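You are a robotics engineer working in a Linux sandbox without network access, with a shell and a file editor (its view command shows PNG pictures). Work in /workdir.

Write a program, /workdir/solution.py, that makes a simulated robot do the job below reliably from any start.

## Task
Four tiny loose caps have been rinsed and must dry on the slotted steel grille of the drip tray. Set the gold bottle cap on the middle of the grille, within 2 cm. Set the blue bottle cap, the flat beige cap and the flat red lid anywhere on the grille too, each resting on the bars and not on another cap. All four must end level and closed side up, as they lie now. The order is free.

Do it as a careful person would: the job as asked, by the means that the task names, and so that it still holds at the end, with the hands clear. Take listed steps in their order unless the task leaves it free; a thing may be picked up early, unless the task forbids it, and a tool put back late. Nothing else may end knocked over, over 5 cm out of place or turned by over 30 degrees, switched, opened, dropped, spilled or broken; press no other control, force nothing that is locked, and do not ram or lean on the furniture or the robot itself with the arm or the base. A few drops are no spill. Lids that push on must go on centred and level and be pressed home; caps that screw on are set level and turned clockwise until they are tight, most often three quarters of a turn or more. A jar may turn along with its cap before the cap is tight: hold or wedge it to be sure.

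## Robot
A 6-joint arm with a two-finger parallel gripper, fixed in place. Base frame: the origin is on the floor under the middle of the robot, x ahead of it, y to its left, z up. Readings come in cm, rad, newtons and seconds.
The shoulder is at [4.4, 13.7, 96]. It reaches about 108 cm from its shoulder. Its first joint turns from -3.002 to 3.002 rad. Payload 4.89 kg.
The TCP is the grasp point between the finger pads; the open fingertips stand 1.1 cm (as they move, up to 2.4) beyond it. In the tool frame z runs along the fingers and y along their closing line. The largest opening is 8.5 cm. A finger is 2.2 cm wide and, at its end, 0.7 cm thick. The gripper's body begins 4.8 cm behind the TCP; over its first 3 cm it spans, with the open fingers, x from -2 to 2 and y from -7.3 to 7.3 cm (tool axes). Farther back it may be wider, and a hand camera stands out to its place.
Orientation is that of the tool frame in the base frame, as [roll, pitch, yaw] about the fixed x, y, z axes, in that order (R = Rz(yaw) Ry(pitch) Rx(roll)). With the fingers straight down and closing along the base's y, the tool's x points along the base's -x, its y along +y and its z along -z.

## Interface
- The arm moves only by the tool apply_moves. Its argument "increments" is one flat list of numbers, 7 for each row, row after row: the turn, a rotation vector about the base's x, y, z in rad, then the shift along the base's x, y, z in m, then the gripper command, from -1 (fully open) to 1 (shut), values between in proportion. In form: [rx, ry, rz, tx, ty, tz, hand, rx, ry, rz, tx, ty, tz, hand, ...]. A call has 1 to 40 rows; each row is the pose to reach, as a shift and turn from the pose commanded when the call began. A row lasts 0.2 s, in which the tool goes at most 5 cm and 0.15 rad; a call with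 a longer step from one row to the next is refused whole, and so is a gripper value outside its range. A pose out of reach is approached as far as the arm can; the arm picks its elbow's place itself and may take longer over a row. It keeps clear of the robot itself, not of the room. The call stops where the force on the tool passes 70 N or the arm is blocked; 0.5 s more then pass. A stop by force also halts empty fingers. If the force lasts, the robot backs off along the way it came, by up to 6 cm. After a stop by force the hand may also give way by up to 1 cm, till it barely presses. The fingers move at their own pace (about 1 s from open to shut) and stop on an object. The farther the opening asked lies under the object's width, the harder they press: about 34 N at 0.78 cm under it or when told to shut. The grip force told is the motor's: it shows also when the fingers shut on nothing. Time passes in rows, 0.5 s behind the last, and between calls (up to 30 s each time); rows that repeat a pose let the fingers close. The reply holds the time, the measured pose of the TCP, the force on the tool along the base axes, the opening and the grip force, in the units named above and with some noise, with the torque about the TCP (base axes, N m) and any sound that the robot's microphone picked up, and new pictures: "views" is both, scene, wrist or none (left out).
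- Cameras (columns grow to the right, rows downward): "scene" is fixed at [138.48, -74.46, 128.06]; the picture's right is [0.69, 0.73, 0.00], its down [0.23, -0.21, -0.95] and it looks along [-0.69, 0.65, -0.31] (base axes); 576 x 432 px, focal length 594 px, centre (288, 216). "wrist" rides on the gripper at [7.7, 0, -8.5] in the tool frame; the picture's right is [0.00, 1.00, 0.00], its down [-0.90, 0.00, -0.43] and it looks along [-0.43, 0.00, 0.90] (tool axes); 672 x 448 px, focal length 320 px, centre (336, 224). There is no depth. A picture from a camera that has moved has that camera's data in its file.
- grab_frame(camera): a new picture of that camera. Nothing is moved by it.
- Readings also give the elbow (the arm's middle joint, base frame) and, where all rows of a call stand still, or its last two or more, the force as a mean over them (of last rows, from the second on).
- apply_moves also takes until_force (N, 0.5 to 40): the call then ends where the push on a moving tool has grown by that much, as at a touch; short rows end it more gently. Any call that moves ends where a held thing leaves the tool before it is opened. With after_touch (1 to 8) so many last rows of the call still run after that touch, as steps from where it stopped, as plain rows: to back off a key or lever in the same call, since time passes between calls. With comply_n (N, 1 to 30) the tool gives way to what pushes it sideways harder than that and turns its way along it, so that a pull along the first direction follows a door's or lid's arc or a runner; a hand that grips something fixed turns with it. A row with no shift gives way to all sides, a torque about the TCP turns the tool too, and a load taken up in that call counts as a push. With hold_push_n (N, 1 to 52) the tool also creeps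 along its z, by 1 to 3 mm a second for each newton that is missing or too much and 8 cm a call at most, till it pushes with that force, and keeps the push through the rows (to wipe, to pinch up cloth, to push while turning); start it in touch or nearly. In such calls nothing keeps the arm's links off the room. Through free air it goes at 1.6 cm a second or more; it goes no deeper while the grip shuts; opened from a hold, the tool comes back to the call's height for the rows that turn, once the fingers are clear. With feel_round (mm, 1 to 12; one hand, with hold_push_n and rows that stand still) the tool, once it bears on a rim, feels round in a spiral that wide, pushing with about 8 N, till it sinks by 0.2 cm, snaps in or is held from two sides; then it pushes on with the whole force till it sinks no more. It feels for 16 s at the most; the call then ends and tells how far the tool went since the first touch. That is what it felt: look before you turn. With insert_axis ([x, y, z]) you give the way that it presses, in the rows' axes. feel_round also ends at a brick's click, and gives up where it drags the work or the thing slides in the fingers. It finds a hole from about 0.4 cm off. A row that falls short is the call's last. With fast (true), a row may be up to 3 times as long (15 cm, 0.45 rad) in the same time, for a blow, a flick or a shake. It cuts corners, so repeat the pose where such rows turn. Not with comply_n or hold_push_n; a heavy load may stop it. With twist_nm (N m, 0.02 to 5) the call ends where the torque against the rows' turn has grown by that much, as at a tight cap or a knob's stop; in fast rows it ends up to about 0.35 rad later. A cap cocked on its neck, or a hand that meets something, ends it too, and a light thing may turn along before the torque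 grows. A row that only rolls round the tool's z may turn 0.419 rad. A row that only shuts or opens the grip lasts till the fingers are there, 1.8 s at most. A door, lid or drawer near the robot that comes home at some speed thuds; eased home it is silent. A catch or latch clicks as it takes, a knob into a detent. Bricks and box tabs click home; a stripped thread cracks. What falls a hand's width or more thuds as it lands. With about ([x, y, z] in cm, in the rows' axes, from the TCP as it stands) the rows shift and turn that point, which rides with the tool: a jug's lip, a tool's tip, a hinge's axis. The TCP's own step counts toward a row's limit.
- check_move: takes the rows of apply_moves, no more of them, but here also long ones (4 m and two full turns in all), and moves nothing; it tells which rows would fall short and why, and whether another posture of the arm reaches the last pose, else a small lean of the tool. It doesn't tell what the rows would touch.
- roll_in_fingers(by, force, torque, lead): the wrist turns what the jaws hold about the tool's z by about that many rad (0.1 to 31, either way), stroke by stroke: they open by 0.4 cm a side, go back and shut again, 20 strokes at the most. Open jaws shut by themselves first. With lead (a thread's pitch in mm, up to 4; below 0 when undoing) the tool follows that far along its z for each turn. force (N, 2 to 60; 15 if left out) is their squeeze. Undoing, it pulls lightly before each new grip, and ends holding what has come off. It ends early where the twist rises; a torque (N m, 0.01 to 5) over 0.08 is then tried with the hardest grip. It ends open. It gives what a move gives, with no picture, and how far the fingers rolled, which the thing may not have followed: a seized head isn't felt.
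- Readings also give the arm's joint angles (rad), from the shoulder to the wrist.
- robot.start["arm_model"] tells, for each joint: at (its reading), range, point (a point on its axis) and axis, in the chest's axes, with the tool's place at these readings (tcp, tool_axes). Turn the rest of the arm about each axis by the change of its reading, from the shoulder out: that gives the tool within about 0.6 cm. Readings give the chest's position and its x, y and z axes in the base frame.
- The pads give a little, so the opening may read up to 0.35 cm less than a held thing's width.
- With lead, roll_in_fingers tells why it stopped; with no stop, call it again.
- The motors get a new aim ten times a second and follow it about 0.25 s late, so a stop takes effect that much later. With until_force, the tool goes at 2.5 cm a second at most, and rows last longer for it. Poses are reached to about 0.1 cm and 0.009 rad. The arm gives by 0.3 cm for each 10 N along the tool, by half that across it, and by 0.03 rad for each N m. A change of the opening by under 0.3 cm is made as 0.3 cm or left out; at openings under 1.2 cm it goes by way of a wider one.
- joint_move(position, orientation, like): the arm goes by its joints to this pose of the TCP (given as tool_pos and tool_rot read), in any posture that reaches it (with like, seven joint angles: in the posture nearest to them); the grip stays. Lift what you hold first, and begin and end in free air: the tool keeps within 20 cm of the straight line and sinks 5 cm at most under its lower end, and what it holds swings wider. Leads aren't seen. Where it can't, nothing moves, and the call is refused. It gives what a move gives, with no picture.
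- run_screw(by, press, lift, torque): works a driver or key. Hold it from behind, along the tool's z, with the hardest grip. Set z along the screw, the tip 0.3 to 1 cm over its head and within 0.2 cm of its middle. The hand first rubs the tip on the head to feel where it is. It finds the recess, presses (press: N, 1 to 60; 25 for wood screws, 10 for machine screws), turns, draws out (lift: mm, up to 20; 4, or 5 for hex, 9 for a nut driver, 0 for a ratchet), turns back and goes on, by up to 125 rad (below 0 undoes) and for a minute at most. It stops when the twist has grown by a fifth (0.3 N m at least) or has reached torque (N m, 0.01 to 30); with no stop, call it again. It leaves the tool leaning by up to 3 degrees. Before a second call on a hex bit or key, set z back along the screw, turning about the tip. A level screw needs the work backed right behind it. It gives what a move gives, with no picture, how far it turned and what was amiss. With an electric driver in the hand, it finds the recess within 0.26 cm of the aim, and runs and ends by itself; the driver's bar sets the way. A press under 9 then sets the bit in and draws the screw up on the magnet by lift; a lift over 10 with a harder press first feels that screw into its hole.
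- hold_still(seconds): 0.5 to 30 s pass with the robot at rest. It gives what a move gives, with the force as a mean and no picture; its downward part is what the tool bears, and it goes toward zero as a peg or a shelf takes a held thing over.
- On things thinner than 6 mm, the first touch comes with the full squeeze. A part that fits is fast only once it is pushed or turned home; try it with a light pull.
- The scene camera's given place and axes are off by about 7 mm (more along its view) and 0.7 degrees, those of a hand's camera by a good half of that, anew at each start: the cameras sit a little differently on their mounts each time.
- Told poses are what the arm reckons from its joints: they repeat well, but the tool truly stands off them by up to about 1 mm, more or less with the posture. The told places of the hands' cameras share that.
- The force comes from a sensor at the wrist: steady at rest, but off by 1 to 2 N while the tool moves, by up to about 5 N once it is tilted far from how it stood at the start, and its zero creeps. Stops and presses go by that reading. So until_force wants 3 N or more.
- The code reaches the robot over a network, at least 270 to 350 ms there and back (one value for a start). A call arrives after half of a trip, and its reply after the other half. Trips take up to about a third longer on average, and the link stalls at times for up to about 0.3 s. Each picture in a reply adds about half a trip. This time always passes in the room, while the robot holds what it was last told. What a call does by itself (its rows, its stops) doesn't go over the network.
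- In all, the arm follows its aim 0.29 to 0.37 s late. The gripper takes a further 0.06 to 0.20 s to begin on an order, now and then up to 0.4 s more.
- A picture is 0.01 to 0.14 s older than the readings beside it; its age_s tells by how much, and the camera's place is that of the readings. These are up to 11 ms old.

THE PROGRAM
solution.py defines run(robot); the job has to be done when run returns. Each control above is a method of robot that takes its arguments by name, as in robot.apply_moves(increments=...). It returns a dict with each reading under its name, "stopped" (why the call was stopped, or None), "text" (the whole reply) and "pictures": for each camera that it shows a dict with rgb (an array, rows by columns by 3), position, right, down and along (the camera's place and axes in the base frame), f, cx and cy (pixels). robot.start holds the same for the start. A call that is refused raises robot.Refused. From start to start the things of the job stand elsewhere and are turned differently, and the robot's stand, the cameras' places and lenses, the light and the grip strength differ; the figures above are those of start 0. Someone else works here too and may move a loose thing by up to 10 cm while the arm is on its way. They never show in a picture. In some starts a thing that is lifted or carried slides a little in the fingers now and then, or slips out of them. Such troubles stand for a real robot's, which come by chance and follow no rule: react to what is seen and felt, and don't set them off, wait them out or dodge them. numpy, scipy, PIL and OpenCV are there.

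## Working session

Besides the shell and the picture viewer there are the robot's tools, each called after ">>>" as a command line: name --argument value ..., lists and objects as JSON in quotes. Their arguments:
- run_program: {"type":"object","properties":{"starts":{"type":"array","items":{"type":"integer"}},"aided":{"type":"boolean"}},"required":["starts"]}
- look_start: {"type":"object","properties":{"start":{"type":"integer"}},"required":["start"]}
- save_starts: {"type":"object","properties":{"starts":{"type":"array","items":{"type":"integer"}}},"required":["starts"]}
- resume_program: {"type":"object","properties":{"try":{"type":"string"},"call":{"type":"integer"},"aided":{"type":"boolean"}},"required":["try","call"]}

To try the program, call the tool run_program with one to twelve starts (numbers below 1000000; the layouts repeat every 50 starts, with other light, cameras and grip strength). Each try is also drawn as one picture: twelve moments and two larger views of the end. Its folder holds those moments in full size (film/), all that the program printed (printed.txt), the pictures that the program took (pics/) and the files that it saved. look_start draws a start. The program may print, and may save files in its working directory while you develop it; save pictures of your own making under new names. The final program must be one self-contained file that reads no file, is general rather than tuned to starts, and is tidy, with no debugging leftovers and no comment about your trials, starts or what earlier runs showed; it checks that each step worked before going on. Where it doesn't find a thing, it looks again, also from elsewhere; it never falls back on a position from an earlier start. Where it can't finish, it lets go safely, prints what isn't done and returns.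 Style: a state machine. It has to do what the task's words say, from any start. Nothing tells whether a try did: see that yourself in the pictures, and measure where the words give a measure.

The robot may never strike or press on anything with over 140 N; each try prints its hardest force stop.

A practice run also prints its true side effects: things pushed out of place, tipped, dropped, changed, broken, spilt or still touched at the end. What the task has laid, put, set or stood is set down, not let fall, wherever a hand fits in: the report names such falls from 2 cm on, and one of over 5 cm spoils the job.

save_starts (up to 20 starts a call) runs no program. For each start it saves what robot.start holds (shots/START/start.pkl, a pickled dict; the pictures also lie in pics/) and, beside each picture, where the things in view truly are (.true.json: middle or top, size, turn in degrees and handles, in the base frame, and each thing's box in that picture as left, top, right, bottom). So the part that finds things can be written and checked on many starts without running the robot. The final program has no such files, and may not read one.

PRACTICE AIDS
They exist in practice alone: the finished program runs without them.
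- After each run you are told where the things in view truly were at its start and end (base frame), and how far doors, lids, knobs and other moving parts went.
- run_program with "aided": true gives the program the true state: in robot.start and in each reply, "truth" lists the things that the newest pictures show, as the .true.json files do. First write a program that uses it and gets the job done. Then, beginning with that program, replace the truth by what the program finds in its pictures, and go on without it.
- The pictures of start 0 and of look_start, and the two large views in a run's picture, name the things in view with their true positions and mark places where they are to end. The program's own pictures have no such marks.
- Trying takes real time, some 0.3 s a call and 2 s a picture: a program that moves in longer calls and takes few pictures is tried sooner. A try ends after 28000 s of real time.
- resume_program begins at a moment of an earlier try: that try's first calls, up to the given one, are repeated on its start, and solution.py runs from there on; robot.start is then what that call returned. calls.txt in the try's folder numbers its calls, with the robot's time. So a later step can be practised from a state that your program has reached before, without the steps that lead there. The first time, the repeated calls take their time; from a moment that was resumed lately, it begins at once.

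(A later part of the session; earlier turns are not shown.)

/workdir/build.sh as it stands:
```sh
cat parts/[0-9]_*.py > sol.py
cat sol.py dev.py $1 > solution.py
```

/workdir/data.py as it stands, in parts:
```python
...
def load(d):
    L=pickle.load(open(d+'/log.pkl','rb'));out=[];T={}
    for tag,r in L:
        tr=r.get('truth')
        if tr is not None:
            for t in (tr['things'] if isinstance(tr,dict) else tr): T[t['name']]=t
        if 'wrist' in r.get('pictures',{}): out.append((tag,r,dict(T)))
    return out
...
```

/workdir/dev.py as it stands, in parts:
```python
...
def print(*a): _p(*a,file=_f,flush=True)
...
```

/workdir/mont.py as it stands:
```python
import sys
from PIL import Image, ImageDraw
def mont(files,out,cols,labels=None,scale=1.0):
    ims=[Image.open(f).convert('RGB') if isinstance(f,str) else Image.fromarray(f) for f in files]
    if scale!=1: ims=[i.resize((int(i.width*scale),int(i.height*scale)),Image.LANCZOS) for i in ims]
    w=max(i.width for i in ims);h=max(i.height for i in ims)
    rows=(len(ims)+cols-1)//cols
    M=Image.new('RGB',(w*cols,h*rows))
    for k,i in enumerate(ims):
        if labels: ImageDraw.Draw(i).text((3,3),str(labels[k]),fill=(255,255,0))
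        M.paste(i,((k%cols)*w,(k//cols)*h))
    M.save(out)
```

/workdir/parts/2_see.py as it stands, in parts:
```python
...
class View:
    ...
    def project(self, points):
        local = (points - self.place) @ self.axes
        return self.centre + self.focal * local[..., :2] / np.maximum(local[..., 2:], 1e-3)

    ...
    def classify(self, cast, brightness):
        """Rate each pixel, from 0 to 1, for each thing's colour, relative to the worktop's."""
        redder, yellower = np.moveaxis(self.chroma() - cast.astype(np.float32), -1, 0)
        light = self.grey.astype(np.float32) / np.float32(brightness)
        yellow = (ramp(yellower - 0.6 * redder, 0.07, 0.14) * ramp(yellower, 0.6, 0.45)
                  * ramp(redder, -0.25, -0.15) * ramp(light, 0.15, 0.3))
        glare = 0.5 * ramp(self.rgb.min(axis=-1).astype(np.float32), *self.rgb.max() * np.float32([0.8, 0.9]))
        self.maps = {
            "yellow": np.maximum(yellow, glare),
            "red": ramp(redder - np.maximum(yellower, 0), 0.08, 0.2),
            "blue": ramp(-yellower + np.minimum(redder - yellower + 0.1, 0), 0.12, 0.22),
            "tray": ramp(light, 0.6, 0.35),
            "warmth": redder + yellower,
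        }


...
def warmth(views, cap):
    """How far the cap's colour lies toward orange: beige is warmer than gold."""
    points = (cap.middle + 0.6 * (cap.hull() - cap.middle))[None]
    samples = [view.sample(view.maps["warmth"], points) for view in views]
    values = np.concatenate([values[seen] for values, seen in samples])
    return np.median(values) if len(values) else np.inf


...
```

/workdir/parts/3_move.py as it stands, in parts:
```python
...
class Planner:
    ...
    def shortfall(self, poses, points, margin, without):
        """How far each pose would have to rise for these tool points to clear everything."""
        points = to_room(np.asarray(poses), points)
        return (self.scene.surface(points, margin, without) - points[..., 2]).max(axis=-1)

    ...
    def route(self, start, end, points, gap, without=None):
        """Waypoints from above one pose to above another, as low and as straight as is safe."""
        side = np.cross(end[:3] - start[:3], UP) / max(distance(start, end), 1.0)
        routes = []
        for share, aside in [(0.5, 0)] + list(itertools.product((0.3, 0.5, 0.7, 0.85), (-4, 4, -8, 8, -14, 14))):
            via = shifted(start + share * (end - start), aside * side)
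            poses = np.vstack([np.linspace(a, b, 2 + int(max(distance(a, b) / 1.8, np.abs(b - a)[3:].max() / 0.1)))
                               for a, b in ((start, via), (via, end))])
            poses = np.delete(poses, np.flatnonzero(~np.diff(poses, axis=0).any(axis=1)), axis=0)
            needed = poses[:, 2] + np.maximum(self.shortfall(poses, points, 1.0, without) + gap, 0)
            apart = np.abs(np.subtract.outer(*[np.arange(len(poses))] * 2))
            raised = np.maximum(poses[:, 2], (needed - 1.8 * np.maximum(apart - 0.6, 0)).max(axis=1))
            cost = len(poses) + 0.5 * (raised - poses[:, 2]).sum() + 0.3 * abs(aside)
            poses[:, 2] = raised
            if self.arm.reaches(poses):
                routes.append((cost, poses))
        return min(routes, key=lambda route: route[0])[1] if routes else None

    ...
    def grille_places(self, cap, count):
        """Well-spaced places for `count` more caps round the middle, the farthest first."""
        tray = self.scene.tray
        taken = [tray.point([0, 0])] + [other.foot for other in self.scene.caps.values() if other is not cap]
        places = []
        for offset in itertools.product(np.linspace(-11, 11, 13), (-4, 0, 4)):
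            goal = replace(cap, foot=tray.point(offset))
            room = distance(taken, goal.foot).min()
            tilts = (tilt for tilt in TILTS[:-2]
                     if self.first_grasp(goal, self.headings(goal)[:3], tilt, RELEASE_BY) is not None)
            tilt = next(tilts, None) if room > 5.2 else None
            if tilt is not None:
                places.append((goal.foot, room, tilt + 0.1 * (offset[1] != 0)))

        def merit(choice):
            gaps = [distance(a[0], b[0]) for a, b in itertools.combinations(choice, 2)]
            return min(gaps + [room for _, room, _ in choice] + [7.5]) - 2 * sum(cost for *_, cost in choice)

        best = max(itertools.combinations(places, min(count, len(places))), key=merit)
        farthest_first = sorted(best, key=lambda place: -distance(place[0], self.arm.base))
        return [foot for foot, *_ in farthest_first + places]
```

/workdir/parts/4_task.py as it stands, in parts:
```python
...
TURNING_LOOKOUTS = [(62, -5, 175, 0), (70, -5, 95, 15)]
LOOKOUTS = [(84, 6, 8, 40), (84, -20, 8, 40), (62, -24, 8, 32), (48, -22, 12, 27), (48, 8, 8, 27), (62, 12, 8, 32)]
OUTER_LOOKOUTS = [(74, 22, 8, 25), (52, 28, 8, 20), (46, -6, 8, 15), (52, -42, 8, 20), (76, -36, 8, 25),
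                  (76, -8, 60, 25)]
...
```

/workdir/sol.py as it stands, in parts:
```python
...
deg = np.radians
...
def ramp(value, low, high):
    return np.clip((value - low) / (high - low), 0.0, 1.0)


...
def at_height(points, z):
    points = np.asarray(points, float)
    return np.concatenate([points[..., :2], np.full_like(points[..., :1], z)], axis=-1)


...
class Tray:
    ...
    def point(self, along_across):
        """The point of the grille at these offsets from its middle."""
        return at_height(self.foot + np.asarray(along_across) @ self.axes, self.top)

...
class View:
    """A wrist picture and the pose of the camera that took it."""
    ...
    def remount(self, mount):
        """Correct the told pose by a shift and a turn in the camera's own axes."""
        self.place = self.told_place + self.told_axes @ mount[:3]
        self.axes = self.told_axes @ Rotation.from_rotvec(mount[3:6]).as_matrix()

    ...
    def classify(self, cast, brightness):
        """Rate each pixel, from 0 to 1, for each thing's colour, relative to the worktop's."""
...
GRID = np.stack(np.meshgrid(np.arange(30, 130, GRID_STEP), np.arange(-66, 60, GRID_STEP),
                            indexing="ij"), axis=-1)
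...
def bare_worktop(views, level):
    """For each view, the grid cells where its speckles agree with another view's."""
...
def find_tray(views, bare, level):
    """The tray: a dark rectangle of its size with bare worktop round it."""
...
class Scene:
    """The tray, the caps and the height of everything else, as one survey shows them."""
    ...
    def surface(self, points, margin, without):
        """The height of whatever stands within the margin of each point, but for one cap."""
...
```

```bash
cd /workdir; grep -v " survey " runs/009_start24/trace.txt | cut -c1-230 | head -48; grep -h shift runs/009_start7/trace.txt | tr '\n' ' '; grep -h SURVEY runs/009_start*/trace.txt | sed 's/np.float64//g' | cut -c1-250 | tail -7; du -sh runs/009*
```

```text
SURVEY 92.89 tray [108.21  -5.01] 41 0.49 [('beige', [71.0, -22.0, 92.9], None, 0.87), ('blue', [70.9, -9.1, 92.9], None, 0.86), ('red', [71.0, 3.9, 92.9], None, 0.85), ('gold', [71.0, 17.0, 92.9], None, 0.65)]
PLAN gold [70.3 16.7 95.8] [23. 40.] [107.5  -5.1  99.5] [ 5. 40.] 0.0
      9 approach 35.2 [67.69, 15.58, 112.49] F [0.0, -0.6, 1.0] w 5.33 0.0  
      10 approach 37.6 [69.07, 16.13, 109.93] F [0.0, -0.8, 0.7] w 5.33 0.1  
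      11 grasp 44.8 [70.27, 16.66, 95.82] F [0.0, -0.7, 1.1] w 5.33 0.0  
      12 grasp 47.7 [70.25, 16.69, 95.8] F [-0.2, -0.4, 0.9] w 3.33 21.9  
   shift [-0.05  0.    0.2 ]
      13 grasp 49.2 [70.25, 16.68, 97.3] F [-0.2, -0.8, 0.4] w 3.33 21.1  
   shift [0.07 0.   0.1 ]
      14 carry 54.2 [98.14, 0.32, 100.98] F [0.1, -0.6, 0.5] w 3.33 21.5  
   shift [-0.27  0.    0.44]
      15 carry 56.8 [107.56, -5.08, 101.01] F [-0.2, -0.6, 0.9] w 3.33 21.5  
   shift [-0.24  0.    0.46]
      16 set_down 58.7 [107.48, -5.08, 100.08] F [-0.2, -0.6, 0.7] w 3.33 21.6  
   MOVED olive oil bottle cap [108.4, -5.0, 99.4] [108.3, -5.0, 98.5] 0
      17 set_down 62.0 [107.45, -5.07, 99.42] F [0.4, -0.6, 1.3] w 3.33 21.5 stopped in row 12: the force on the tool changed by as much as was ask 
   MOVED olive oil bottle cap [108.3, -5.0, 98.5] [108.3, -5.0, 97.8] 0
      18 retreat 64.0 [107.45, -5.07, 99.42] F [0.2, -0.4, 0.7] w 4.53 0.1  
      19 retreat 65.7 [106.47, -5.13, 102.38] F [0.1, -0.5, 0.4] w 4.53 0.0  
      20 retreat 67.3 [104.63, -5.31, 108.46] F [-0.1, -0.6, 0.3] w 4.53 0.1  
      21 retreat 69.2 [99.51, -5.76, 124.06] F [0.3, -0.8, 0.6] w 4.53 0.0  
SURVEY 92.89 tray [108.18  -5.23] 42 0.5 [('beige', [71.0, -22.0, 92.9], None, 0.88), ('blue', [70.9, -9.1, 92.9], None, 0.86), ('red', [71.0, 4.0, 92.9], None, 0.86), ('gold', [108.2, -5.1, 96.6], None, 0.63)]
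PLAN blue [70.4 -9.1 95.8] [ 0. 35.] [106.1 -11.9  99.5] [ 1. 35.] 0.3
      28 approach 92.7 [67.78, -9.08, 105.47] F [-0.1, -0.4, 0.6] w 5.25 0.0  
      29 approach 95.1 [69.2, -9.07, 102.94] F [-0.5, -0.3, 0.8] w 5.25 0.1  
      30 grasp 99.4 [70.39, -8.98, 95.84] F [-0.2, -0.6, 0.6] w 5.25 0.1  
      31 grasp 102.0 [70.39, -8.98, 95.84] F [0.0, -0.7, 0.6] w 3.25 21.9  
   shift [0.02 0.   0.02]
      32 grasp 103.5 [70.36, -8.98, 97.38] F [0.2, -0.4, 0.9] w 3.25 21.5  
   shift [-0.06  0.    0.16]
      33 carry 107.9 [94.36, -16.02, 100.98] F [-0.1, -0.9, 0.2] w 3.25 21.9  
   shift [-0.02  0.    0.22]
      34 carry 110.8 [106.14, -11.94, 101.04] F [-0.4, -0.7, 0.6] w 3.25 21.1  
   shift [ 0.17  0.   -0.09]
      35 set_down 112.8 [106.14, -11.87, 100.08] F [0.1, -0.6, 0.8] w 3.25 21.5  
   MOVED white wine vinegar bottle cap [106.8, -12.0, 99.3] [106.8, -11.9, 98.3] 1
      36 set_down 116.3 [106.13, -11.88, 99.48] F [0.1, -0.6, 1.1] w 3.25 21.5 stopped in row 13: the force on the tool changed by as much as was ask 
   MOVED white wine vinegar bottle cap [106.8, -11.9, 98.3] [106.8, -11.9, 97.7] 0
      37 retreat 118.2 [106.13, -11.88, 99.48] F [-0.1, -0.7, 0.6] w 4.45 0.1  
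      38 retreat 120.0 [105.28, -11.85, 102.49] F [0.1, -0.9, 0.7] w 4.45 0.0  
      39 retreat 121.5 [103.6, -11.97, 108.43] F [-0.1, -0.6, 0.5] w 4.45 0.1  
      40 retreat 123.6 [99.59, -12.01, 121.88] F [0.0, -0.6, 0.4] w 4.45 0.1  
SURVEY 92.89 tray [108.39  -5.06] 42 0.49 [('beige', [71.0, -22.0, 92.9], None, 0.87), ('red', [71.0, 4.0, 92.9], None, 0.85), ('gold', [108.2, -5.1, 96.6], None, 0.62), ('blue', [106.6, -12.0, 96.6], None, 0.59)]
PLAN red [70.1  3.8 95.5] [11. 50.] [110.2   2.7  99.2] [10. 50.] 0.3
      47 approach 149.2 [66.64, 3.02, 105.5] F [0.2, -0.6, 0.6] w 6.53 0.1  
      48 approach 151.6 [68.6, 3.52, 102.96] F [-0.2, -0.4, 0.9] w 6.53 0.1  
      49 grasp 155.9 [70.08, 3.77, 95.58] F [0.3, -0.7, 0.8] w 6.53 0.1  
      50 grasp 158.2 [70.07, 3.77, 95.58] F [0.5, -0.5, 1.0] w 4.35 21.3  
   shift [-0.25  0.    0.33]    shift [-0.17  0.    0.28]    shift [-0.5   0.    0.51]    shift [-0.2   0.    0.31]    shift [-0.27  0.    0.26]    shift [-0.28  0.    0.34]    shift [-0.06  0.    0.07]    shift [ 0.04  0.   -0.02]    shift [-0.2  0.   0.3]    shift [-0.17  0.    0.3 ]    shift [ 0.15  0.   -0.07]    shift [ 0.16  0.   -0.1 ]    shift [-0.23  0.    0.24]    shift [-0.29  0.    0.35]    shift [-0.28  0.    0.32]    shift [-0.05  0.    0.04] SURVEY 92.89 tray [108.16  -5.19] 42 0.5 [('beige', [71.0, -22.0, 92.9], None, 0.88), ('red', [111.1, 2.7, 96.6], None, 0.6), ('gold', [108.2, -5.1, 96.6], None, 0.6), ('blue', [106.6, -12.0, 96.6], None, 0.59)]
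SURVEY 92.89 tray [108.14  -5.2 ] 41 0.5 [('beige', [97.2, -9.6, 96.6], None, 0.75), ('red', [111.1, 2.7, 96.6], None, 0.61), ('gold', [108.2, -5.1, 96.6], None, 0.6), ('blue', [106.6, -12.0, 96.6], None, 0.6)]
SURVEY 92.97 tray [ 87.82 -14.35] 171 0.46 [('beige', [61.0, -27.0, 93.0], None, 0.87), ('blue', [60.9, -14.0, 93.0], None, 0.86), ('red', [61.0, -1.0, 93.0], None, 0.78), ('gold', [61.0, 11.9, 93.0], None, 0.69)]
SURVEY 92.97 tray [ 87.99 -14.37] 171 0.42 [('red', [61.0, -1.0, 93.0], None, 0.89), ('beige', [61.0, -27.0, 93.0], None, 0.87), ('blue', [61.0, -14.0, 93.0], None, 0.86), ('gold', [87.8, -14.3, 96.7], None, 0.66)]
SURVEY 92.97 tray [ 87.89 -14.35] 171 0.41 [('red', [61.0, -1.0, 93.0], None, 0.89), ('beige', [61.0, -27.0, 93.0], None, 0.87), ('gold', [87.8, -14.3, 96.7], None, 0.71), ('blue', [99.3, -12.1, 96.7], None, 0.7)]
SURVEY 92.97 tray [ 87.88 -14.38] 171 0.42 [('beige', [61.0, -27.0, 93.0], None, 0.86), ('blue', [99.3, -12.1, 96.7], None, 0.7), ('gold', [87.8, -14.3, 96.7], None, 0.7), ('red', [98.0, -19.9, 96.7], None, 0.54)]
SURVEY 92.97 tray [ 88.01 -14.42] 171 0.41 [('beige', [78.9, -13.0, 96.7], None, 0.76), ('blue', [99.3, -12.1, 96.7], None, 0.7), ('gold', [87.8, -14.3, 96.7], None, 0.68), ('red', [98.0, -19.9, 96.7], None, 0.53)]
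89M	runs/009_start24
87M	runs/009_start7
```

View /workdir/runs/009_start24/film.png

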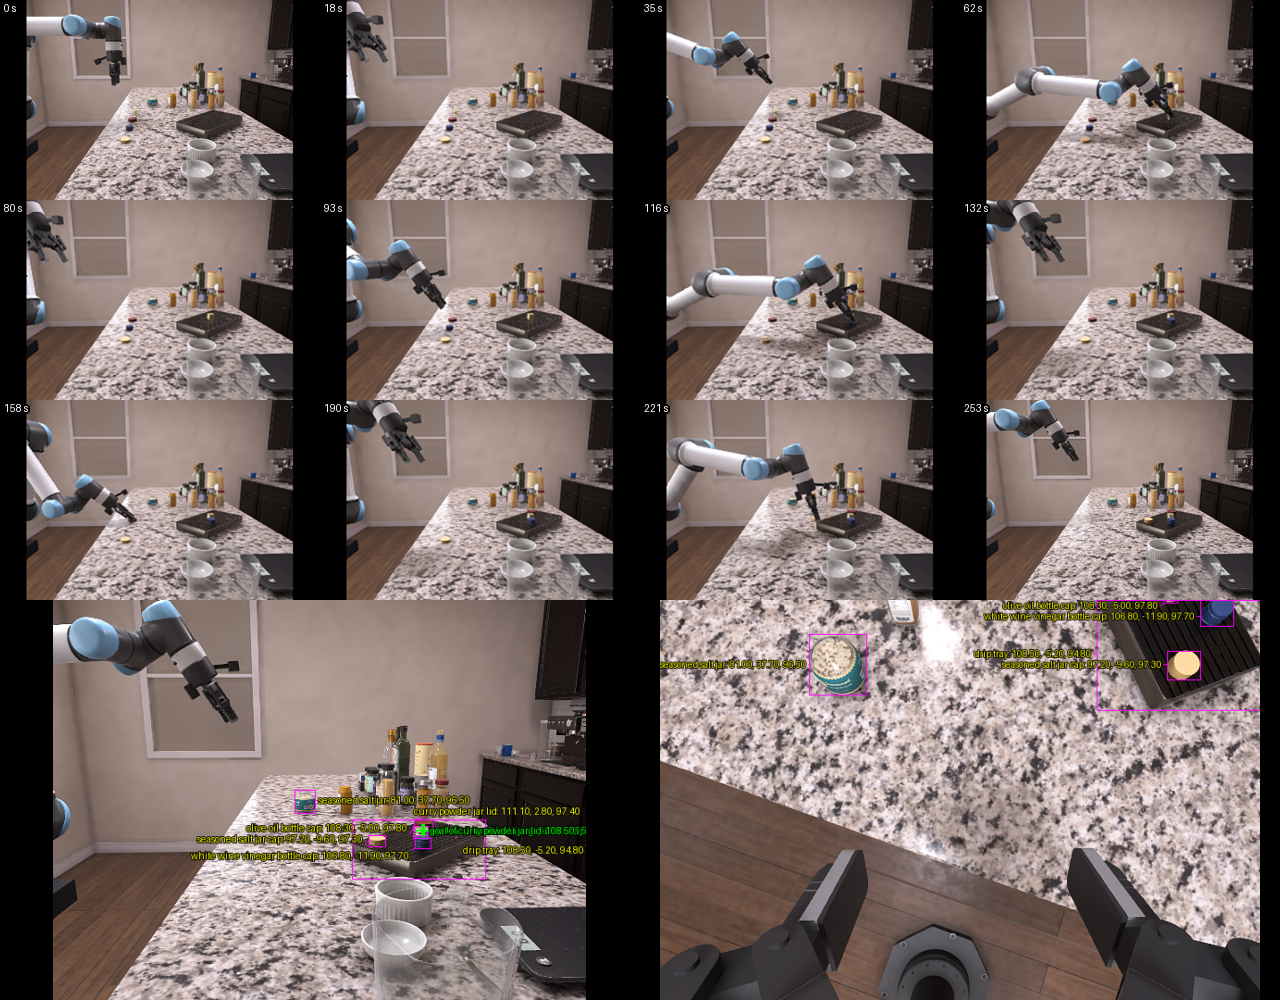

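```bash
cd /workdir; cat > rv.py <<'E'
import pickle,numpy as np,glob,data
from sol import *
cv2.setNumThreads(1)
def load(d):
    L=pickle.load(open(d+'/log.pkl','rb'));mount,level,col=pickle.load(open(d+'/cal.pkl','rb'))
    def mk(r):
        v=View(r);v.remount(mount);v.classify(*col);return v
    return L,mk,level
def surveys(L):
    out=[];cur=[]
    for i,(tag,r) in enumerate(L):
        if tag=='survey': cur.append(i)
        elif cur: out.append(cur);cur=[]
    return out+([cur] if cur else [])
def truth(L,upto):
    T={}
    for tag,r in L[:upto+1]:
        tr=r.get('truth') or []
        for t in (tr['things'] if isinstance(tr,dict) else tr): T[t['name']]=t
    return T
def scene(L,mk,level,idx):
    V=[mk(L[i][1]) for i in idx];bare=bare_worktop(V,level);tray=find_tray(V,bare,level)
    return V,bare,Scene(V,bare,tray)
def draw(S,T,bare):
    z=S.surface(at_height(GRID[::2,::2],0),0,None)-S.level
    im=cv2.applyColorMap(np.uint8(np.clip(z*12,0,255)),cv2.COLORMAP_TURBO)[...,::-1].copy()
    for n,t in T.items():
        if n.endswith('jar') or n in('ramekin',): cv2.circle(im,(int((t['centre'][1]+66)*2),int((t['centre'][0]-30)*2)),int(t['size'][0]),(255,255,255),1)
    b=np.repeat(np.uint8(bare.sum(0)[::2,::2,None]*30),3,2)
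    return np.ascontiguousarray(np.vstack([b,im])[::-1,::-1])
E
cat > t2.py <<'E'
from rv import *
from mont import mont
import sys
ims=[];lab=[]
for d in sys.argv[1:]:
    L,mk,level=load(d)
    for idx in surveys(L)[:3]:
        V,bare,S=scene(L,mk,level,idx);ims.append(draw(S,truth(L,idx[-1]),bare));lab.append(d)
mont(ims,'v/a.png',6,lab)
E
python t2.py runs/009_start24 runs/009_start7
```

```text
(no output)
```

View /workdir/v/a.png

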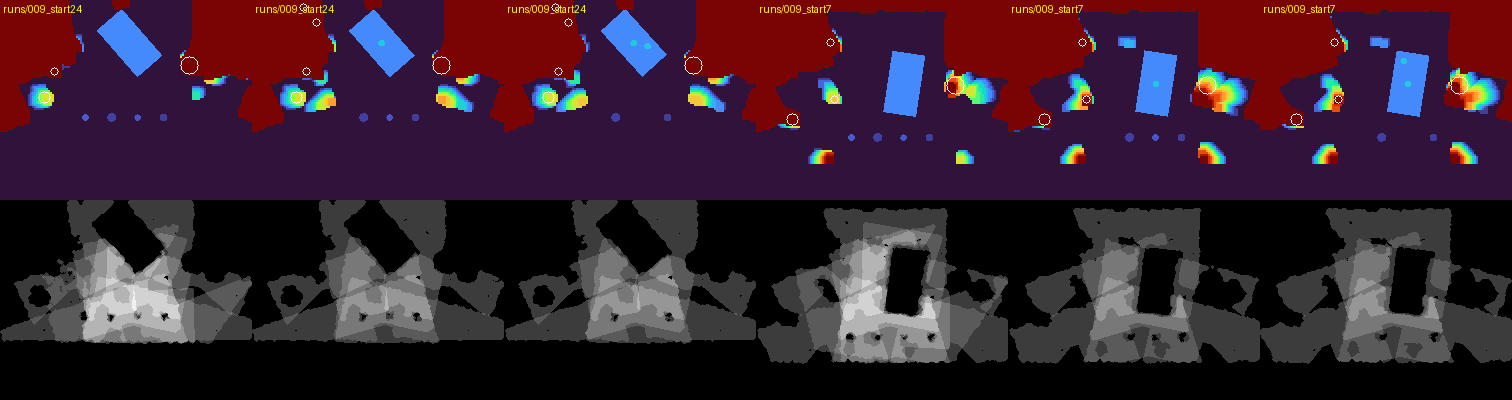

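```bash
cd /workdir; python - <<'E'
def sub(f,a,b):
    s=open(f).read();assert s.count(a)==1,(f,a,s.count(a));open(f,'w').write(s.replace(a,b))
sub('parts/3_move.py',"needed = poses[:, 2] + np.maximum(self.shortfall(poses, points, 1.0, without) + gap, 0)","needed = poses[:, 2] + self.shortfall(poses, points, 1.0, without) + gap")
sub('parts/3_move.py',"places.append((goal.foot, room, tilt + 0.1 * (offset[1] != 0)))","places.append((goal.foot, room, tilt + 3 * max(tilt - deg(35), 0) + 0.1 * (offset[1] != 0)))")
sub('parts/3_move.py',"+ [7.5]) - 2 * sum(cost for *_, cost in choice)","+ [7.0]) - sum(cost for *_, cost in choice)")
sub('parts/4_task.py',"""LOOKOUTS = [(84, 6, 8, 40), (84, -20, 8, 40), (62, -24, 8, 32), (48, -22, 12, 27), (48, 8, 8, 27), (62, 12, 8, 32)]
""","""LOOKOUTS = [(84, 6, 5, 40), (84, -20, 12, 40), (64, -30, 20, 32), (48, -28, 25, 27), (48, -6, 10, 27),
            (48, 16, 3, 27), (64, 18, 3, 32), (64, -6, 8, 32)]
""")
sub('parts/4_task.py',"> 0.45:\n                print","> 0.7:\n                print")
sub('parts/2_see.py',"""        light = self.grey.astype(np.float32) / np.float32(brightness)
""","""        light = self.grey.astype(np.float32) / np.float32(brightness)
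        lit = ramp(self.rgb.max(axis=-1).astype(np.float32) / np.float32(brightness), 0.2, 0.45)
""")
sub('parts/2_see.py',"* ramp(redder, -0.25, -0.15) * ramp(light, 0.15, 0.3))","* ramp(redder, -0.25, -0.15))")
sub('parts/2_see.py',"np.maximum(yellow, glare)","np.maximum(lit * yellow, glare)")
sub('parts/2_see.py','"red": ramp(','"red": lit * ramp(')
sub('parts/2_see.py','"blue": ramp(','"blue": lit * ramp(')
E
sh build.sh
cat > t4.py <<'E'
from rv import *
from mont import mont
ims=[]
for d in ['runs/009_start24','runs/009_start7']:
    L,mk,level=load(d)
    for idx in surveys(L)[::4]:
        V,bare,S=scene(L,mk,level,idx);print([(n,round(float(c.score),2),round(float(warmth(V,c)),2)) for n,c in S.caps.items()])
    v=V[0];uv=v.project(S.tray.point([0,0])).astype(int)
    for im in (v.rgb,np.uint8(255*np.dstack([v.maps['red'],v.maps['yellow'],v.maps['blue']])),np.uint8(255*np.dstack([v.maps['tray']]*3))):
        ims.append(cv2.copyMakeBorder(im,130,130,130,130,0)[uv[1]:uv[1]+260,uv[0]:uv[0]+260].copy())
mont(ims,'v/a.png',3,scale=1.7)
E
python t4.py
```

```text
[('beige', 0.87, 0.31), ('blue', 0.84, -0.62), ('red', 0.84, 0.46), ('gold', 0.65, -0.0)]
[('blue', 0.86, -0.77), ('red', 0.8, 0.48), ('beige', 0.77, 0.31), ('gold', 0.62, 0.18)]
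[('beige', 0.87, 0.41), ('blue', 0.85, -0.62), ('red', 0.78, 0.42), ('gold', 0.69, 0.12)]
[('blue', 0.88, -0.75), ('red', 0.85, 0.57), ('beige', 0.78, 0.34), ('gold', 0.72, 0.15)]
```

View /workdir/v/a.png

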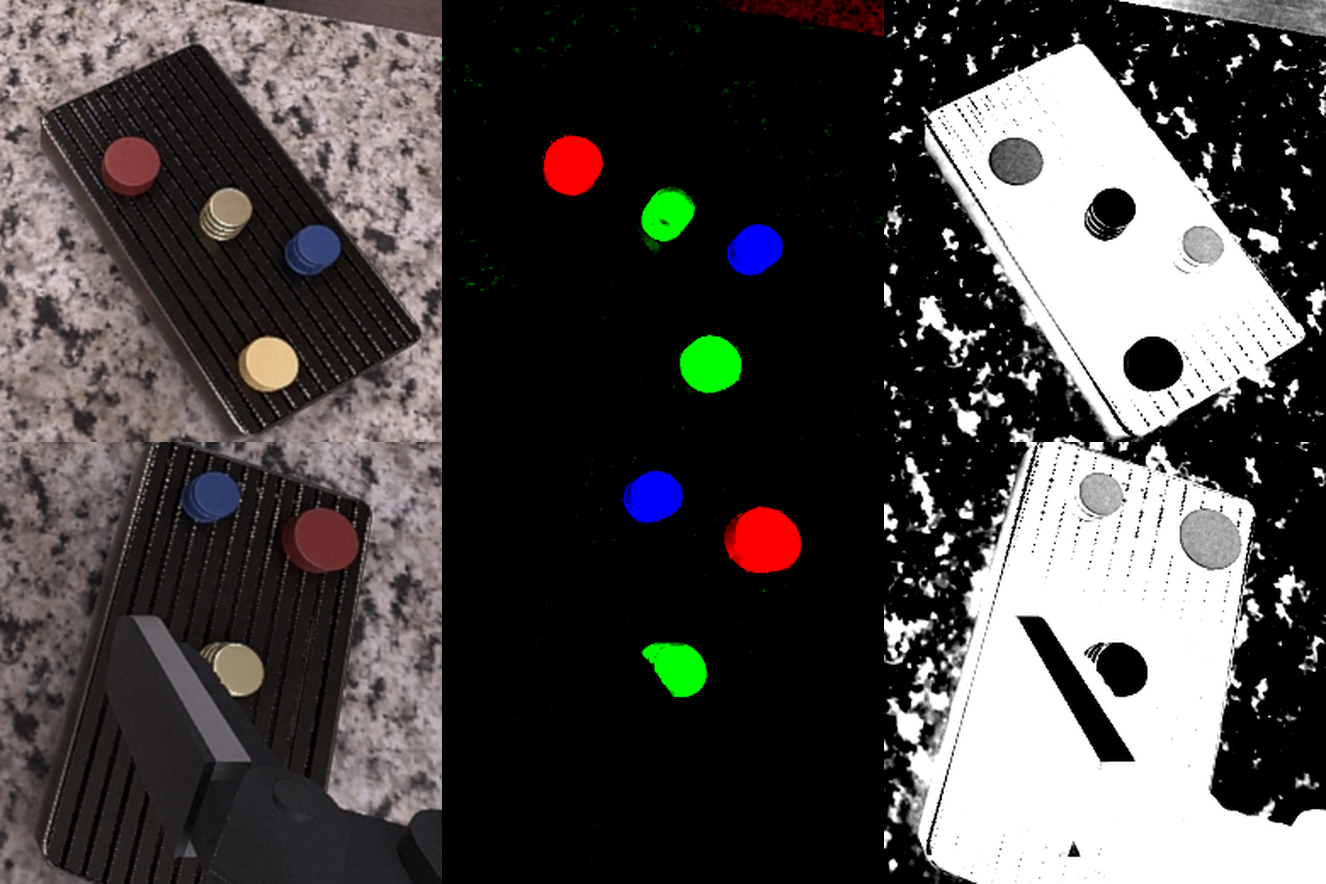

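>>> run_program --starts '[2,21,5,10,16,19,20,28]' --aided true

```text
start 2: the program ran to its end; ended at 642 s after 208 calls; force stops 0; side effects: none; picture: runs/010_start2/film.png
truly, at the start (base frame, cm): olive oil bottle cap middle [66.0, 12.0, 94.1], turned -90.0 degrees; drip tray middle [99.2, -24.2, 94.8], turned -3.0 degrees; seasoned salt jar cap middle [66.0, -27.0, 93.6], turned -90.0 degrees; white wine vinegar bottle cap middle [66.0, -14.0, 94.0], turned -90.0 degrees; curry powder jar lid middle [66.0, -1.0, 93.7], turned -90.0 degrees; ramekin middle [92.0, -40.0, 95.3], turned -90.0 degrees
truly, at the end (base frame, cm): olive oil bottle cap middle [98.8, -9.6, 94.1], turned -45.0 degrees; drip tray middle [99.2, -24.2, 94.8], turned -3.0 degrees; seasoned salt jar cap middle [66.0, -27.0, 93.6], turned -90.0 degrees; white wine vinegar bottle cap middle [66.0, -14.0, 94.0], turned -90.0 degrees; curry powder jar lid middle [66.0, -1.0, 93.7], turned -90.0 degrees

start 21: the program ran to its end; ended at 340 s after 114 calls; force stops 0; side effects: none; picture: runs/010_start21/film.png
truly, at the start (base frame, cm): olive oil bottle cap middle [66.0, 7.0, 94.1], turned -90.0 degrees; drip tray middle [102.9, -12.8, 94.8], turned 52.0 degrees; seasoned salt jar cap middle [66.0, -32.0, 93.6], turned -90.0 degrees; white wine vinegar bottle cap middle [66.0, -19.0, 94.0], turned -90.0 degrees; curry powder jar lid middle [66.0, -6.0, 93.7], turned -90.0 degrees
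truly, at the end (base frame, cm): olive oil bottle cap middle [103.1, -13.0, 97.8], turned -103.0 degrees; drip tray middle [102.9, -12.8, 94.8], turned 52.0 degrees; seasoned salt jar cap middle [93.3, -19.2, 97.3], turned -75.0 degrees; white wine vinegar bottle cap middle [104.5, -4.7, 97.7], turned -74.0 degrees; curry powder jar lid middle [99.6, -24.2, 97.4], turned -99.0 degrees
truly, parts that move: kitchen scale tare button slides from 0 (shut) to 2 (open) mm: -0 at the start, -0 to -0 on the way, -0 at the end; towel drawer slides from 0 (shut) to 380 (open) mm: 0 at the start, 0 to 0 on the way, 0 at the end

start 5: the program ran to its end; ended at 288 s after 94 calls; force stops 0; side effects: none; picture: runs/010_start5/film.png
truly, at the start (base frame, cm): olive oil bottle cap middle [61.0, 12.0, 94.1], turned -90.0 degrees; drip tray middle [83.7, -14.5, 94.8], turned -23.0 degrees; seasoned salt jar cap middle [61.0, -27.0, 93.6], turned -90.0 degrees; white wine vinegar bottle cap middle [61.0, -14.0, 94.0], turned -90.0 degrees; curry powder jar lid middle [61.0, -1.0, 93.7], turned -90.0 degrees; curry powder jar middle [76.1, 15.8, 98.5], turned 142.0 degrees; seasoned salt jar middle [79.8, 36.3, 96.5], turned 155.0 degrees
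truly, at the end (base frame, cm): olive oil bottle cap middle [83.2, -14.6, 97.8], turned -113.0 degrees; drip tray middle [83.7, -14.5, 94.8], turned -23.0 degrees; seasoned salt jar cap middle [76.6, -11.8, 97.3], turned -74.0 degrees; white wine vinegar bottle cap middle [95.5, -15.3, 97.7], turned -85.0 degrees; curry powder jar lid middle [92.0, -22.6, 97.4], turned -109.0 degrees; curry powder jar middle [76.1, 15.8, 98.5], turned 142.0 degrees
truly, parts that move: grinder head turns from 0 (shut) to 360 (open) degrees: -0 at the start, -0 to -0 on the way, -0 at the end

start 10: the program ran to its end; ended at 280 s after 94 calls; force stops 0; side effects: none; picture: runs/010_start10/film.png
truly, at the start (base frame, cm): olive oil bottle cap middle [66.0, 17.0, 94.1], turned -90.0 degrees; drip tray middle [87.3, 2.8, 94.8], turned 83.0 degrees; seasoned salt jar cap middle [66.0, -22.0, 93.6], turned -90.0 degrees; white wine vinegar bottle cap middle [66.0, -9.0, 94.0], turned -90.0 degrees; curry powder jar lid middle [66.0, 4.0, 93.7], turned -90.0 degrees
truly, at the end (base frame, cm): olive oil bottle cap middle [87.2, 2.7, 97.8], turned -104.0 degrees; drip tray middle [87.3, 2.8, 94.8], turned 83.0 degrees; seasoned salt jar cap middle [82.0, -7.9, 97.3], turned -75.0 degrees; white wine vinegar bottle cap middle [89.9, -8.8, 97.7], turned -88.0 degrees; curry powder jar lid middle [88.2, 9.9, 97.4], turned -87.0 degrees
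truly, parts that move: grinder head turns from 0 (shut) to 360 (open) degrees: -0 at the start, -0 to -0 on the way, -0 at the end

start 16: the program ran to its end; ended at 280 s after 94 calls; force stops 0; side effects: none; picture: runs/010_start16/film.png
truly, at the start (base frame, cm): olive oil bottle cap middle [66.0, 7.0, 94.1], turned -90.0 degrees; drip tray middle [96.2, -18.6, 94.8], turned 165.0 degrees; seasoned salt jar cap middle [66.0, -32.0, 93.6], turned -90.0 degrees; white wine vinegar bottle cap middle [66.0, -19.0, 94.0], turned -90.0 degrees; curry powder jar lid middle [66.0, -6.0, 93.7], turned -90.0 degrees; seasoned salt jar middle [79.4, 12.6, 96.5], turned 46.0 degrees
truly, at the end (base frame, cm): olive oil bottle cap middle [96.3, -18.9, 97.8], turned -108.0 degrees; drip tray middle [96.2, -18.6, 94.8], turned 165.0 degrees; seasoned salt jar cap middle [88.2, -20.7, 97.3], turned -76.0 degrees; white wine vinegar bottle cap middle [105.2, -21.3, 97.7], turned -84.0 degrees; curry powder jar lid middle [90.5, -13.0, 97.4], turned -93.0 degrees; seasoned salt jar middle [79.4, 12.6, 96.5], turned 46.0 degrees; curry powder jar middle [92.7, 4.6, 98.5], turned -3.0 degrees

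start 19: the program ran to its end; ended at 300 s after 96 calls; force stops 0; side effects: none; picture: runs/010_start19/film.png
truly, at the start (base frame, cm): olive oil bottle cap middle [66.0, 12.0, 94.1], turned -90.0 degrees; drip tray middle [84.8, -2.6, 94.8], turned 102.0 degrees; seasoned salt jar cap middle [66.0, -27.0, 93.6], turned -90.0 degrees; white wine vinegar bottle cap middle [66.0, -14.0, 94.0], turned -90.0 degrees; curry powder jar lid middle [66.0, -1.0, 93.7], turned -90.0 degrees
truly, at the end (base frame, cm): olive oil bottle cap middle [84.6, -2.7, 97.8], turned -103.0 degrees; drip tray middle [84.8, -2.6, 94.8], turned 102.0 degrees; seasoned salt jar cap middle [83.4, 4.4, 97.3], turned -63.0 degrees; white wine vinegar bottle cap middle [91.0, -12.6, 97.7], turned -85.0 degrees; curry powder jar lid middle [83.5, -14.4, 97.4], turned -100.0 degrees

start 20: the program ran to its end; ended at 292 s after 95 calls; force stops 0; side effects: none; picture: runs/010_start20/film.png
truly, at the start (base frame, cm): olive oil bottle cap middle [71.0, 17.0, 94.1], turned -90.0 degrees; drip tray middle [107.5, -11.9, 94.8], turned -4.0 degrees; seasoned salt jar cap middle [71.0, -22.0, 93.6], turned -90.0 degrees; white wine vinegar bottle cap middle [71.0, -9.0, 94.0], turned -90.0 degrees; curry powder jar lid middle [71.0, 4.0, 93.7], turned -90.0 degrees
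truly, at the end (base frame, cm): olive oil bottle cap middle [107.8, -12.2, 97.8], turned -111.0 degrees; drip tray middle [107.5, -11.9, 94.8], turned -4.0 degrees; seasoned salt jar cap middle [96.9, -11.6, 97.3], turned -78.0 degrees; white wine vinegar bottle cap middle [102.1, -15.7, 97.7], turned -91.0 degrees; curry powder jar lid middle [102.6, -7.9, 97.4], turned -99.0 degrees

start 28: the program ran to its end; ended at 284 s after 94 calls; force stops 0; side effects: none; picture: runs/010_start28/film.png
truly, at the start (base frame, cm): olive oil bottle cap middle [66.0, 12.0, 94.1], turned -90.0 degrees; drip tray middle [95.3, -9.4, 94.8], turned -44.0 degrees; seasoned salt jar cap middle [66.0, -27.0, 93.6], turned -90.0 degrees; white wine vinegar bottle cap middle [66.0, -14.0, 94.0], turned -90.0 degrees; curry powder jar lid middle [66.0, -1.0, 93.7], turned -90.0 degrees
truly, at the end (base frame, cm): olive oil bottle cap middle [95.4, -9.4, 97.8], turned -107.0 degrees; drip tray middle [95.3, -9.4, 94.8], turned -44.0 degrees; seasoned salt jar cap middle [87.5, -7.2, 97.3], turned -72.0 degrees; white wine vinegar bottle cap middle [100.7, -14.5, 97.7], turned -85.0 degrees; curry powder jar lid middle [92.9, -1.3, 97.4], turned -91.0 degrees; seasoned salt jar middle [89.5, 15.8, 96.5], turned 99.0 degrees
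```

```bash
cd /workdir; cat > sm.py <<'E'
import sys,glob,re,pickle,numpy as np,data
for d in sorted(glob.glob(f'runs/{sys.argv[1]}_*')):
    tx=open(d+'/trace.txt').read().split('\n')
    L=pickle.load(open(d+'/log.pkl','rb'));T={};T0={}
    for tag,r in L:
        tr=r.get('truth') or []
        for t in (tr['things'] if isinstance(tr,dict) else tr): T[t['name']]=t;T0.setdefault(t['name'],t)
    s=f"{d[5:]} t={L[-1][1]['time']:.0f} plans={sum(l.startswith('PLAN') for l in tx)} tilts={[l.split(']')[1].split()[-1] for l in tx if l.startswith('PLAN')]}"
    if T:
        tr=T['drip tray'];y=np.radians(tr['yaw']);U=np.array([[np.cos(y),np.sin(y)],[-np.sin(y),np.cos(y)]])
        s+=f" traymove={np.linalg.norm(np.subtract(tr['centre'],T0['drip tray']['centre'])):.1f} "+' '.join(f"{n}{(U@np.subtract(T[m]['centre'],tr['centre'])[:2]).round(1).tolist()}/{T[m]['tilt']}" for n,m in data.NAMES.items())
    print(s.replace("'",""))
    for l in tx:
        if l and not l.startswith((' ','PLAN','SURVEY','All four')) or 'ROUGH' in l: print('     ',l[:170])
E
ls runs | tail -1; python sm.py 010
```

```text
010_start5
010_start10 t=280 plans=4 tilts=[20., 20., 20., 20.] traymove=0.0 gold[-0.1, 0.1]/0 blue[-11.2, -4.0]/0 red[7.2, -0.0]/0 beige[-11.3, 4.0]/0
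010_start16 t=280 plans=4 tilts=[20., 35., 20., 20.] traymove=0.0 gold[-0.2, 0.3]/0 blue[-9.4, 0.3]/0 red[7.0, -3.9]/0 beige[7.2, 4.1]/0
010_start19 t=300 plans=4 tilts=[20., 20., 20., 20.] traymove=0.0 gold[-0.1, 0.2]/0 blue[-11.1, -4.0]/0 red[-11.3, 3.7]/0 beige[7.1, -0.1]/0
      The blue cap has slid by 1.0 cm in the fingers.
         ROUGH blue 0.0172
         ROUGH blue 0.0191
010_start2 t=641 plans=1 tilts=[25.] traymove=0.0 gold[-1.2, 14.6]/180 blue[-33.7, 8.4]/0 red[-34.4, 21.4]/0 beige[-33.0, -4.5]/0
      carry: a move ended early (stopped in row 23: the held thing left the tool; the commanded pose is now the measured one)
      examine: no clear way for the hand
      examine: no clear way for the hand
      examine: no clear way for the hand
      examine: no clear way for the hand
      examine: no clear way for the hand
      examine: no clear way for the hand
      examine: no clear way for the hand
      examine: no clear way for the hand
      examine: no clear way for the hand
      examine: no clear way for the hand
      examine: no clear way for the hand
      examine: no clear way for the hand
      examine: no clear way for the hand
      examine: no clear way for the hand
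      examine: no clear way for the hand
      Not done: the gold cap, the blue cap, the red cap, the beige cap.
010_start20 t=291 plans=4 tilts=[40., 30., 25., 20.] traymove=0.0 gold[0.3, -0.3]/0 blue[-5.1, -4.2]/0 red[-5.2, 3.6]/0 beige[-10.6, -0.4]/0
      The blue cap has slid by 2.9 cm in the fingers.
         ROUGH blue 0.0072
         ROUGH blue 0.0103
010_start21 t=340 plans=5 tilts=[30., 30., 30., 25., 20.] traymove=0.0 gold[-0.0, -0.3]/0 blue[7.4, 3.7]/0 red[-11.0, -4.4]/0 beige[-11.0, 3.6]/0
      carry: a move ended early (stopped in row 6: the held thing left the tool; the commanded pose is now the measured one)
         ROUGH gold 0.007
         ROUGH gold 0.0108
010_start28 t=284 plans=4 tilts=[20., 25., 20., 20.] traymove=0.0 gold[0.1, 0.1]/0 blue[7.4, 0.1]/0 red[-7.4, 4.2]/0 beige[-7.1, -3.8]/0
010_start5 t=287 plans=4 tilts=[20., 20., 20., 20.] traymove=0.0 gold[-0.4, -0.3]/0 blue[11.2, 3.9]/0 red[10.8, -4.2]/0 beige[-7.6, -0.3]/0
```

```bash
cd /workdir; grep -v " survey " runs/010_start2/trace.txt | sed 's/np.float64//g'| cut -c1-260 | sed -n 2,22p; for s in 19 20; do grep -B8 -A6 "has slid" runs/010_start$s/trace.txt | cut -c1-130|grep -E "shift|carry|grasp|set_down"; done
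cat > t5.py <<'E'
from rv import *
from mont import mont
ims=[];lab=[]
for d in ['runs/010_start19','runs/010_start20']:
    L,mk,level=load(d)
    idx=[i for i,(t,r) in enumerate(L) if t in('grasp','carry')][5:10]
    for i in idx[1:]:
        v=mk(L[i][1]);ims+= [v.rgb[220:400,236:436].copy(),np.uint8(255*np.dstack([v.maps['red'],v.maps['yellow'],v.maps['blue']]))[220:400,236:436].copy()];lab+=[i,'']
mont(ims,'v/a.png',8,lab)
E
python t5.py
```

```text
PLAN gold [65.7 11.9 95.9] [19. 25.] [ 99.1 -24.5  99.6] [-7. 25.] 0.1
      11 approach 44.6 [63.96, 11.28, 104.86] F [0.1, 0.0, 0.7] w 5.32 0.1  
      12 approach 47.0 [64.93, 11.56, 99.85] F [-0.1, 0.5, 0.3] w 5.32 0.1  
      13 grasp 50.1 [65.84, 11.93, 95.92] F [0.1, 0.6, 0.7] w 5.32 0.1  
      14 grasp 52.6 [65.83, 11.92, 95.92] F [0.1, 0.3, 0.7] w 3.32 27.4  
   shift [-0.31  0.    0.21]
      15 grasp 54.1 [65.8, 11.93, 97.42] F [0.1, 0.1, 0.3] w 3.32 27.5  
   shift [-0.31  0.    0.25]
      16 carry 59.9 [93.64, -13.92, 101.03] F [-0.2, 0.1, 0.4] w 2.72 0.0 stopped in row 23: the held thing left the tool; the commanded pose is 
carry: a move ended early (stopped in row 23: the held thing left the tool; the commanded pose is now the measured one)
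      17 retreat 62.1 [93.64, -13.88, 101.02] F [-0.3, 0.2, 0.7] w 4.52 0.1  
      18 retreat 63.8 [92.96, -13.89, 104.04] F [-0.2, -0.2, 0.0] w 4.52 0.2  
      19 retreat 65.3 [91.75, -13.87, 110.02] F [-0.4, 0.1, 0.4] w 4.52 0.1  
      20 retreat 67.1 [88.86, -13.8, 123.94] F [0.1, 0.1, 0.3] w 4.52 0.1  
SURVEY 92.91 tray [ 99.43 -24.32] -3 0.57 [('beige', [66.0, -27.0, 92.9], None, 0.87), ('blue', [65.9, -14.0, 92.9], None, 0.87), ('red', [66.0, -1.0, 92.9], None, 0.86), ('gold', [107.7, 10.5, 92.9], None, 0.46)]
      29 examine 99.4 [99.31, 3.67, 100.95] F [-0.2, 0.1, 0.8] w 8.52 0.1  
examine: no clear way for the hand
      30 retreat 101.3 [98.8, 3.49, 103.9] F [0.1, 0.3, 0.0] w 8.52 0.1  
      31 retreat 102.9 [97.4, 3.24, 110.0] F [0.2, 0.4, 0.5] w 8.52 0.2  
      32 retreat 104.6 [94.71, 2.53, 122.71] F [0.0, 0.6, 0.4] w 8.52 0.0  
SURVEY 92.91 tray [ 99.43 -24.51] -3 0.58 [('blue', [65.9, -14.0, 92.9], None, 0.87), ('beige', [66.0, -27.0, 92.9], None, 0.87), ('red', [66.0, -1.0, 92.9], None, 0.87), ('gold', [107.8, 10.5, 92.9], None, 0.47)]
      35 grasp 121.3 [65.79, -14.0, 95.89] F [0.1, -0.5, -1.5] w 3.23 25.8  
   shift [-0.98  0.    1.04]
      36 grasp 122.9 [65.81, -13.98, 97.37] F [-0.4, -0.5, -1.7] w 3.23 26.1  
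   shift [-0.87  0.    0.93]
      37 carry 125.8 [76.92, -13.38, 101.1] F [0.3, -0.6, -1.2] w 3.23 25.9  
   shift [-0.81  0.    0.95]
      38 carry 128.9 [91.09, -12.65, 101.13] F [0.2, -0.9, -2.2] w 3.23 26.0  
   shift [-0.24  0.    0.32]
      39 carry 130.8 [90.77, -12.66, 100.66] F [0.2, -0.3, -1.3] w 3.23 26.0  
   shift [-0.45  0.    0.52]
      40 set_down 133.5 [90.76, -12.63, 99.61] F [-0.4, -0.4, -1.3] w 3.23 26.6 stopped in row 6: the force on the tool changed by
      34 grasp 115.5 [70.57, -8.92, 95.94] F [-1.0, 1.4, -0.1] w 5.24 0.0  
      35 grasp 118.1 [70.58, -8.92, 95.94] F [-1.0, 1.1, -0.5] w 3.24 23.7  
   shift [-1.59  0.    2.86]
      36 grasp 119.7 [70.59, -8.89, 97.42] F [-0.5, 0.7, -1.6] w 3.24 24.4  
   shift [-1.43  0.    2.52]
      37 carry 123.6 [89.55, -13.1, 101.14] F [-0.1, 1.1, -0.8] w 3.24 23.9  
   shift [-0.2   0.    0.35]
      38 carry 126.7 [101.65, -15.78, 100.74] F [-0.6, 0.6, -0.6] w 3.24 24.3  
   shift [-0.15  0.    0.24]
      39 set_down 129.2 [101.7, -15.72, 99.68] F [0.1, 1.0, 0.7] w 3.24 23.8 stopped in row 7: the force on the tool changed by as
```

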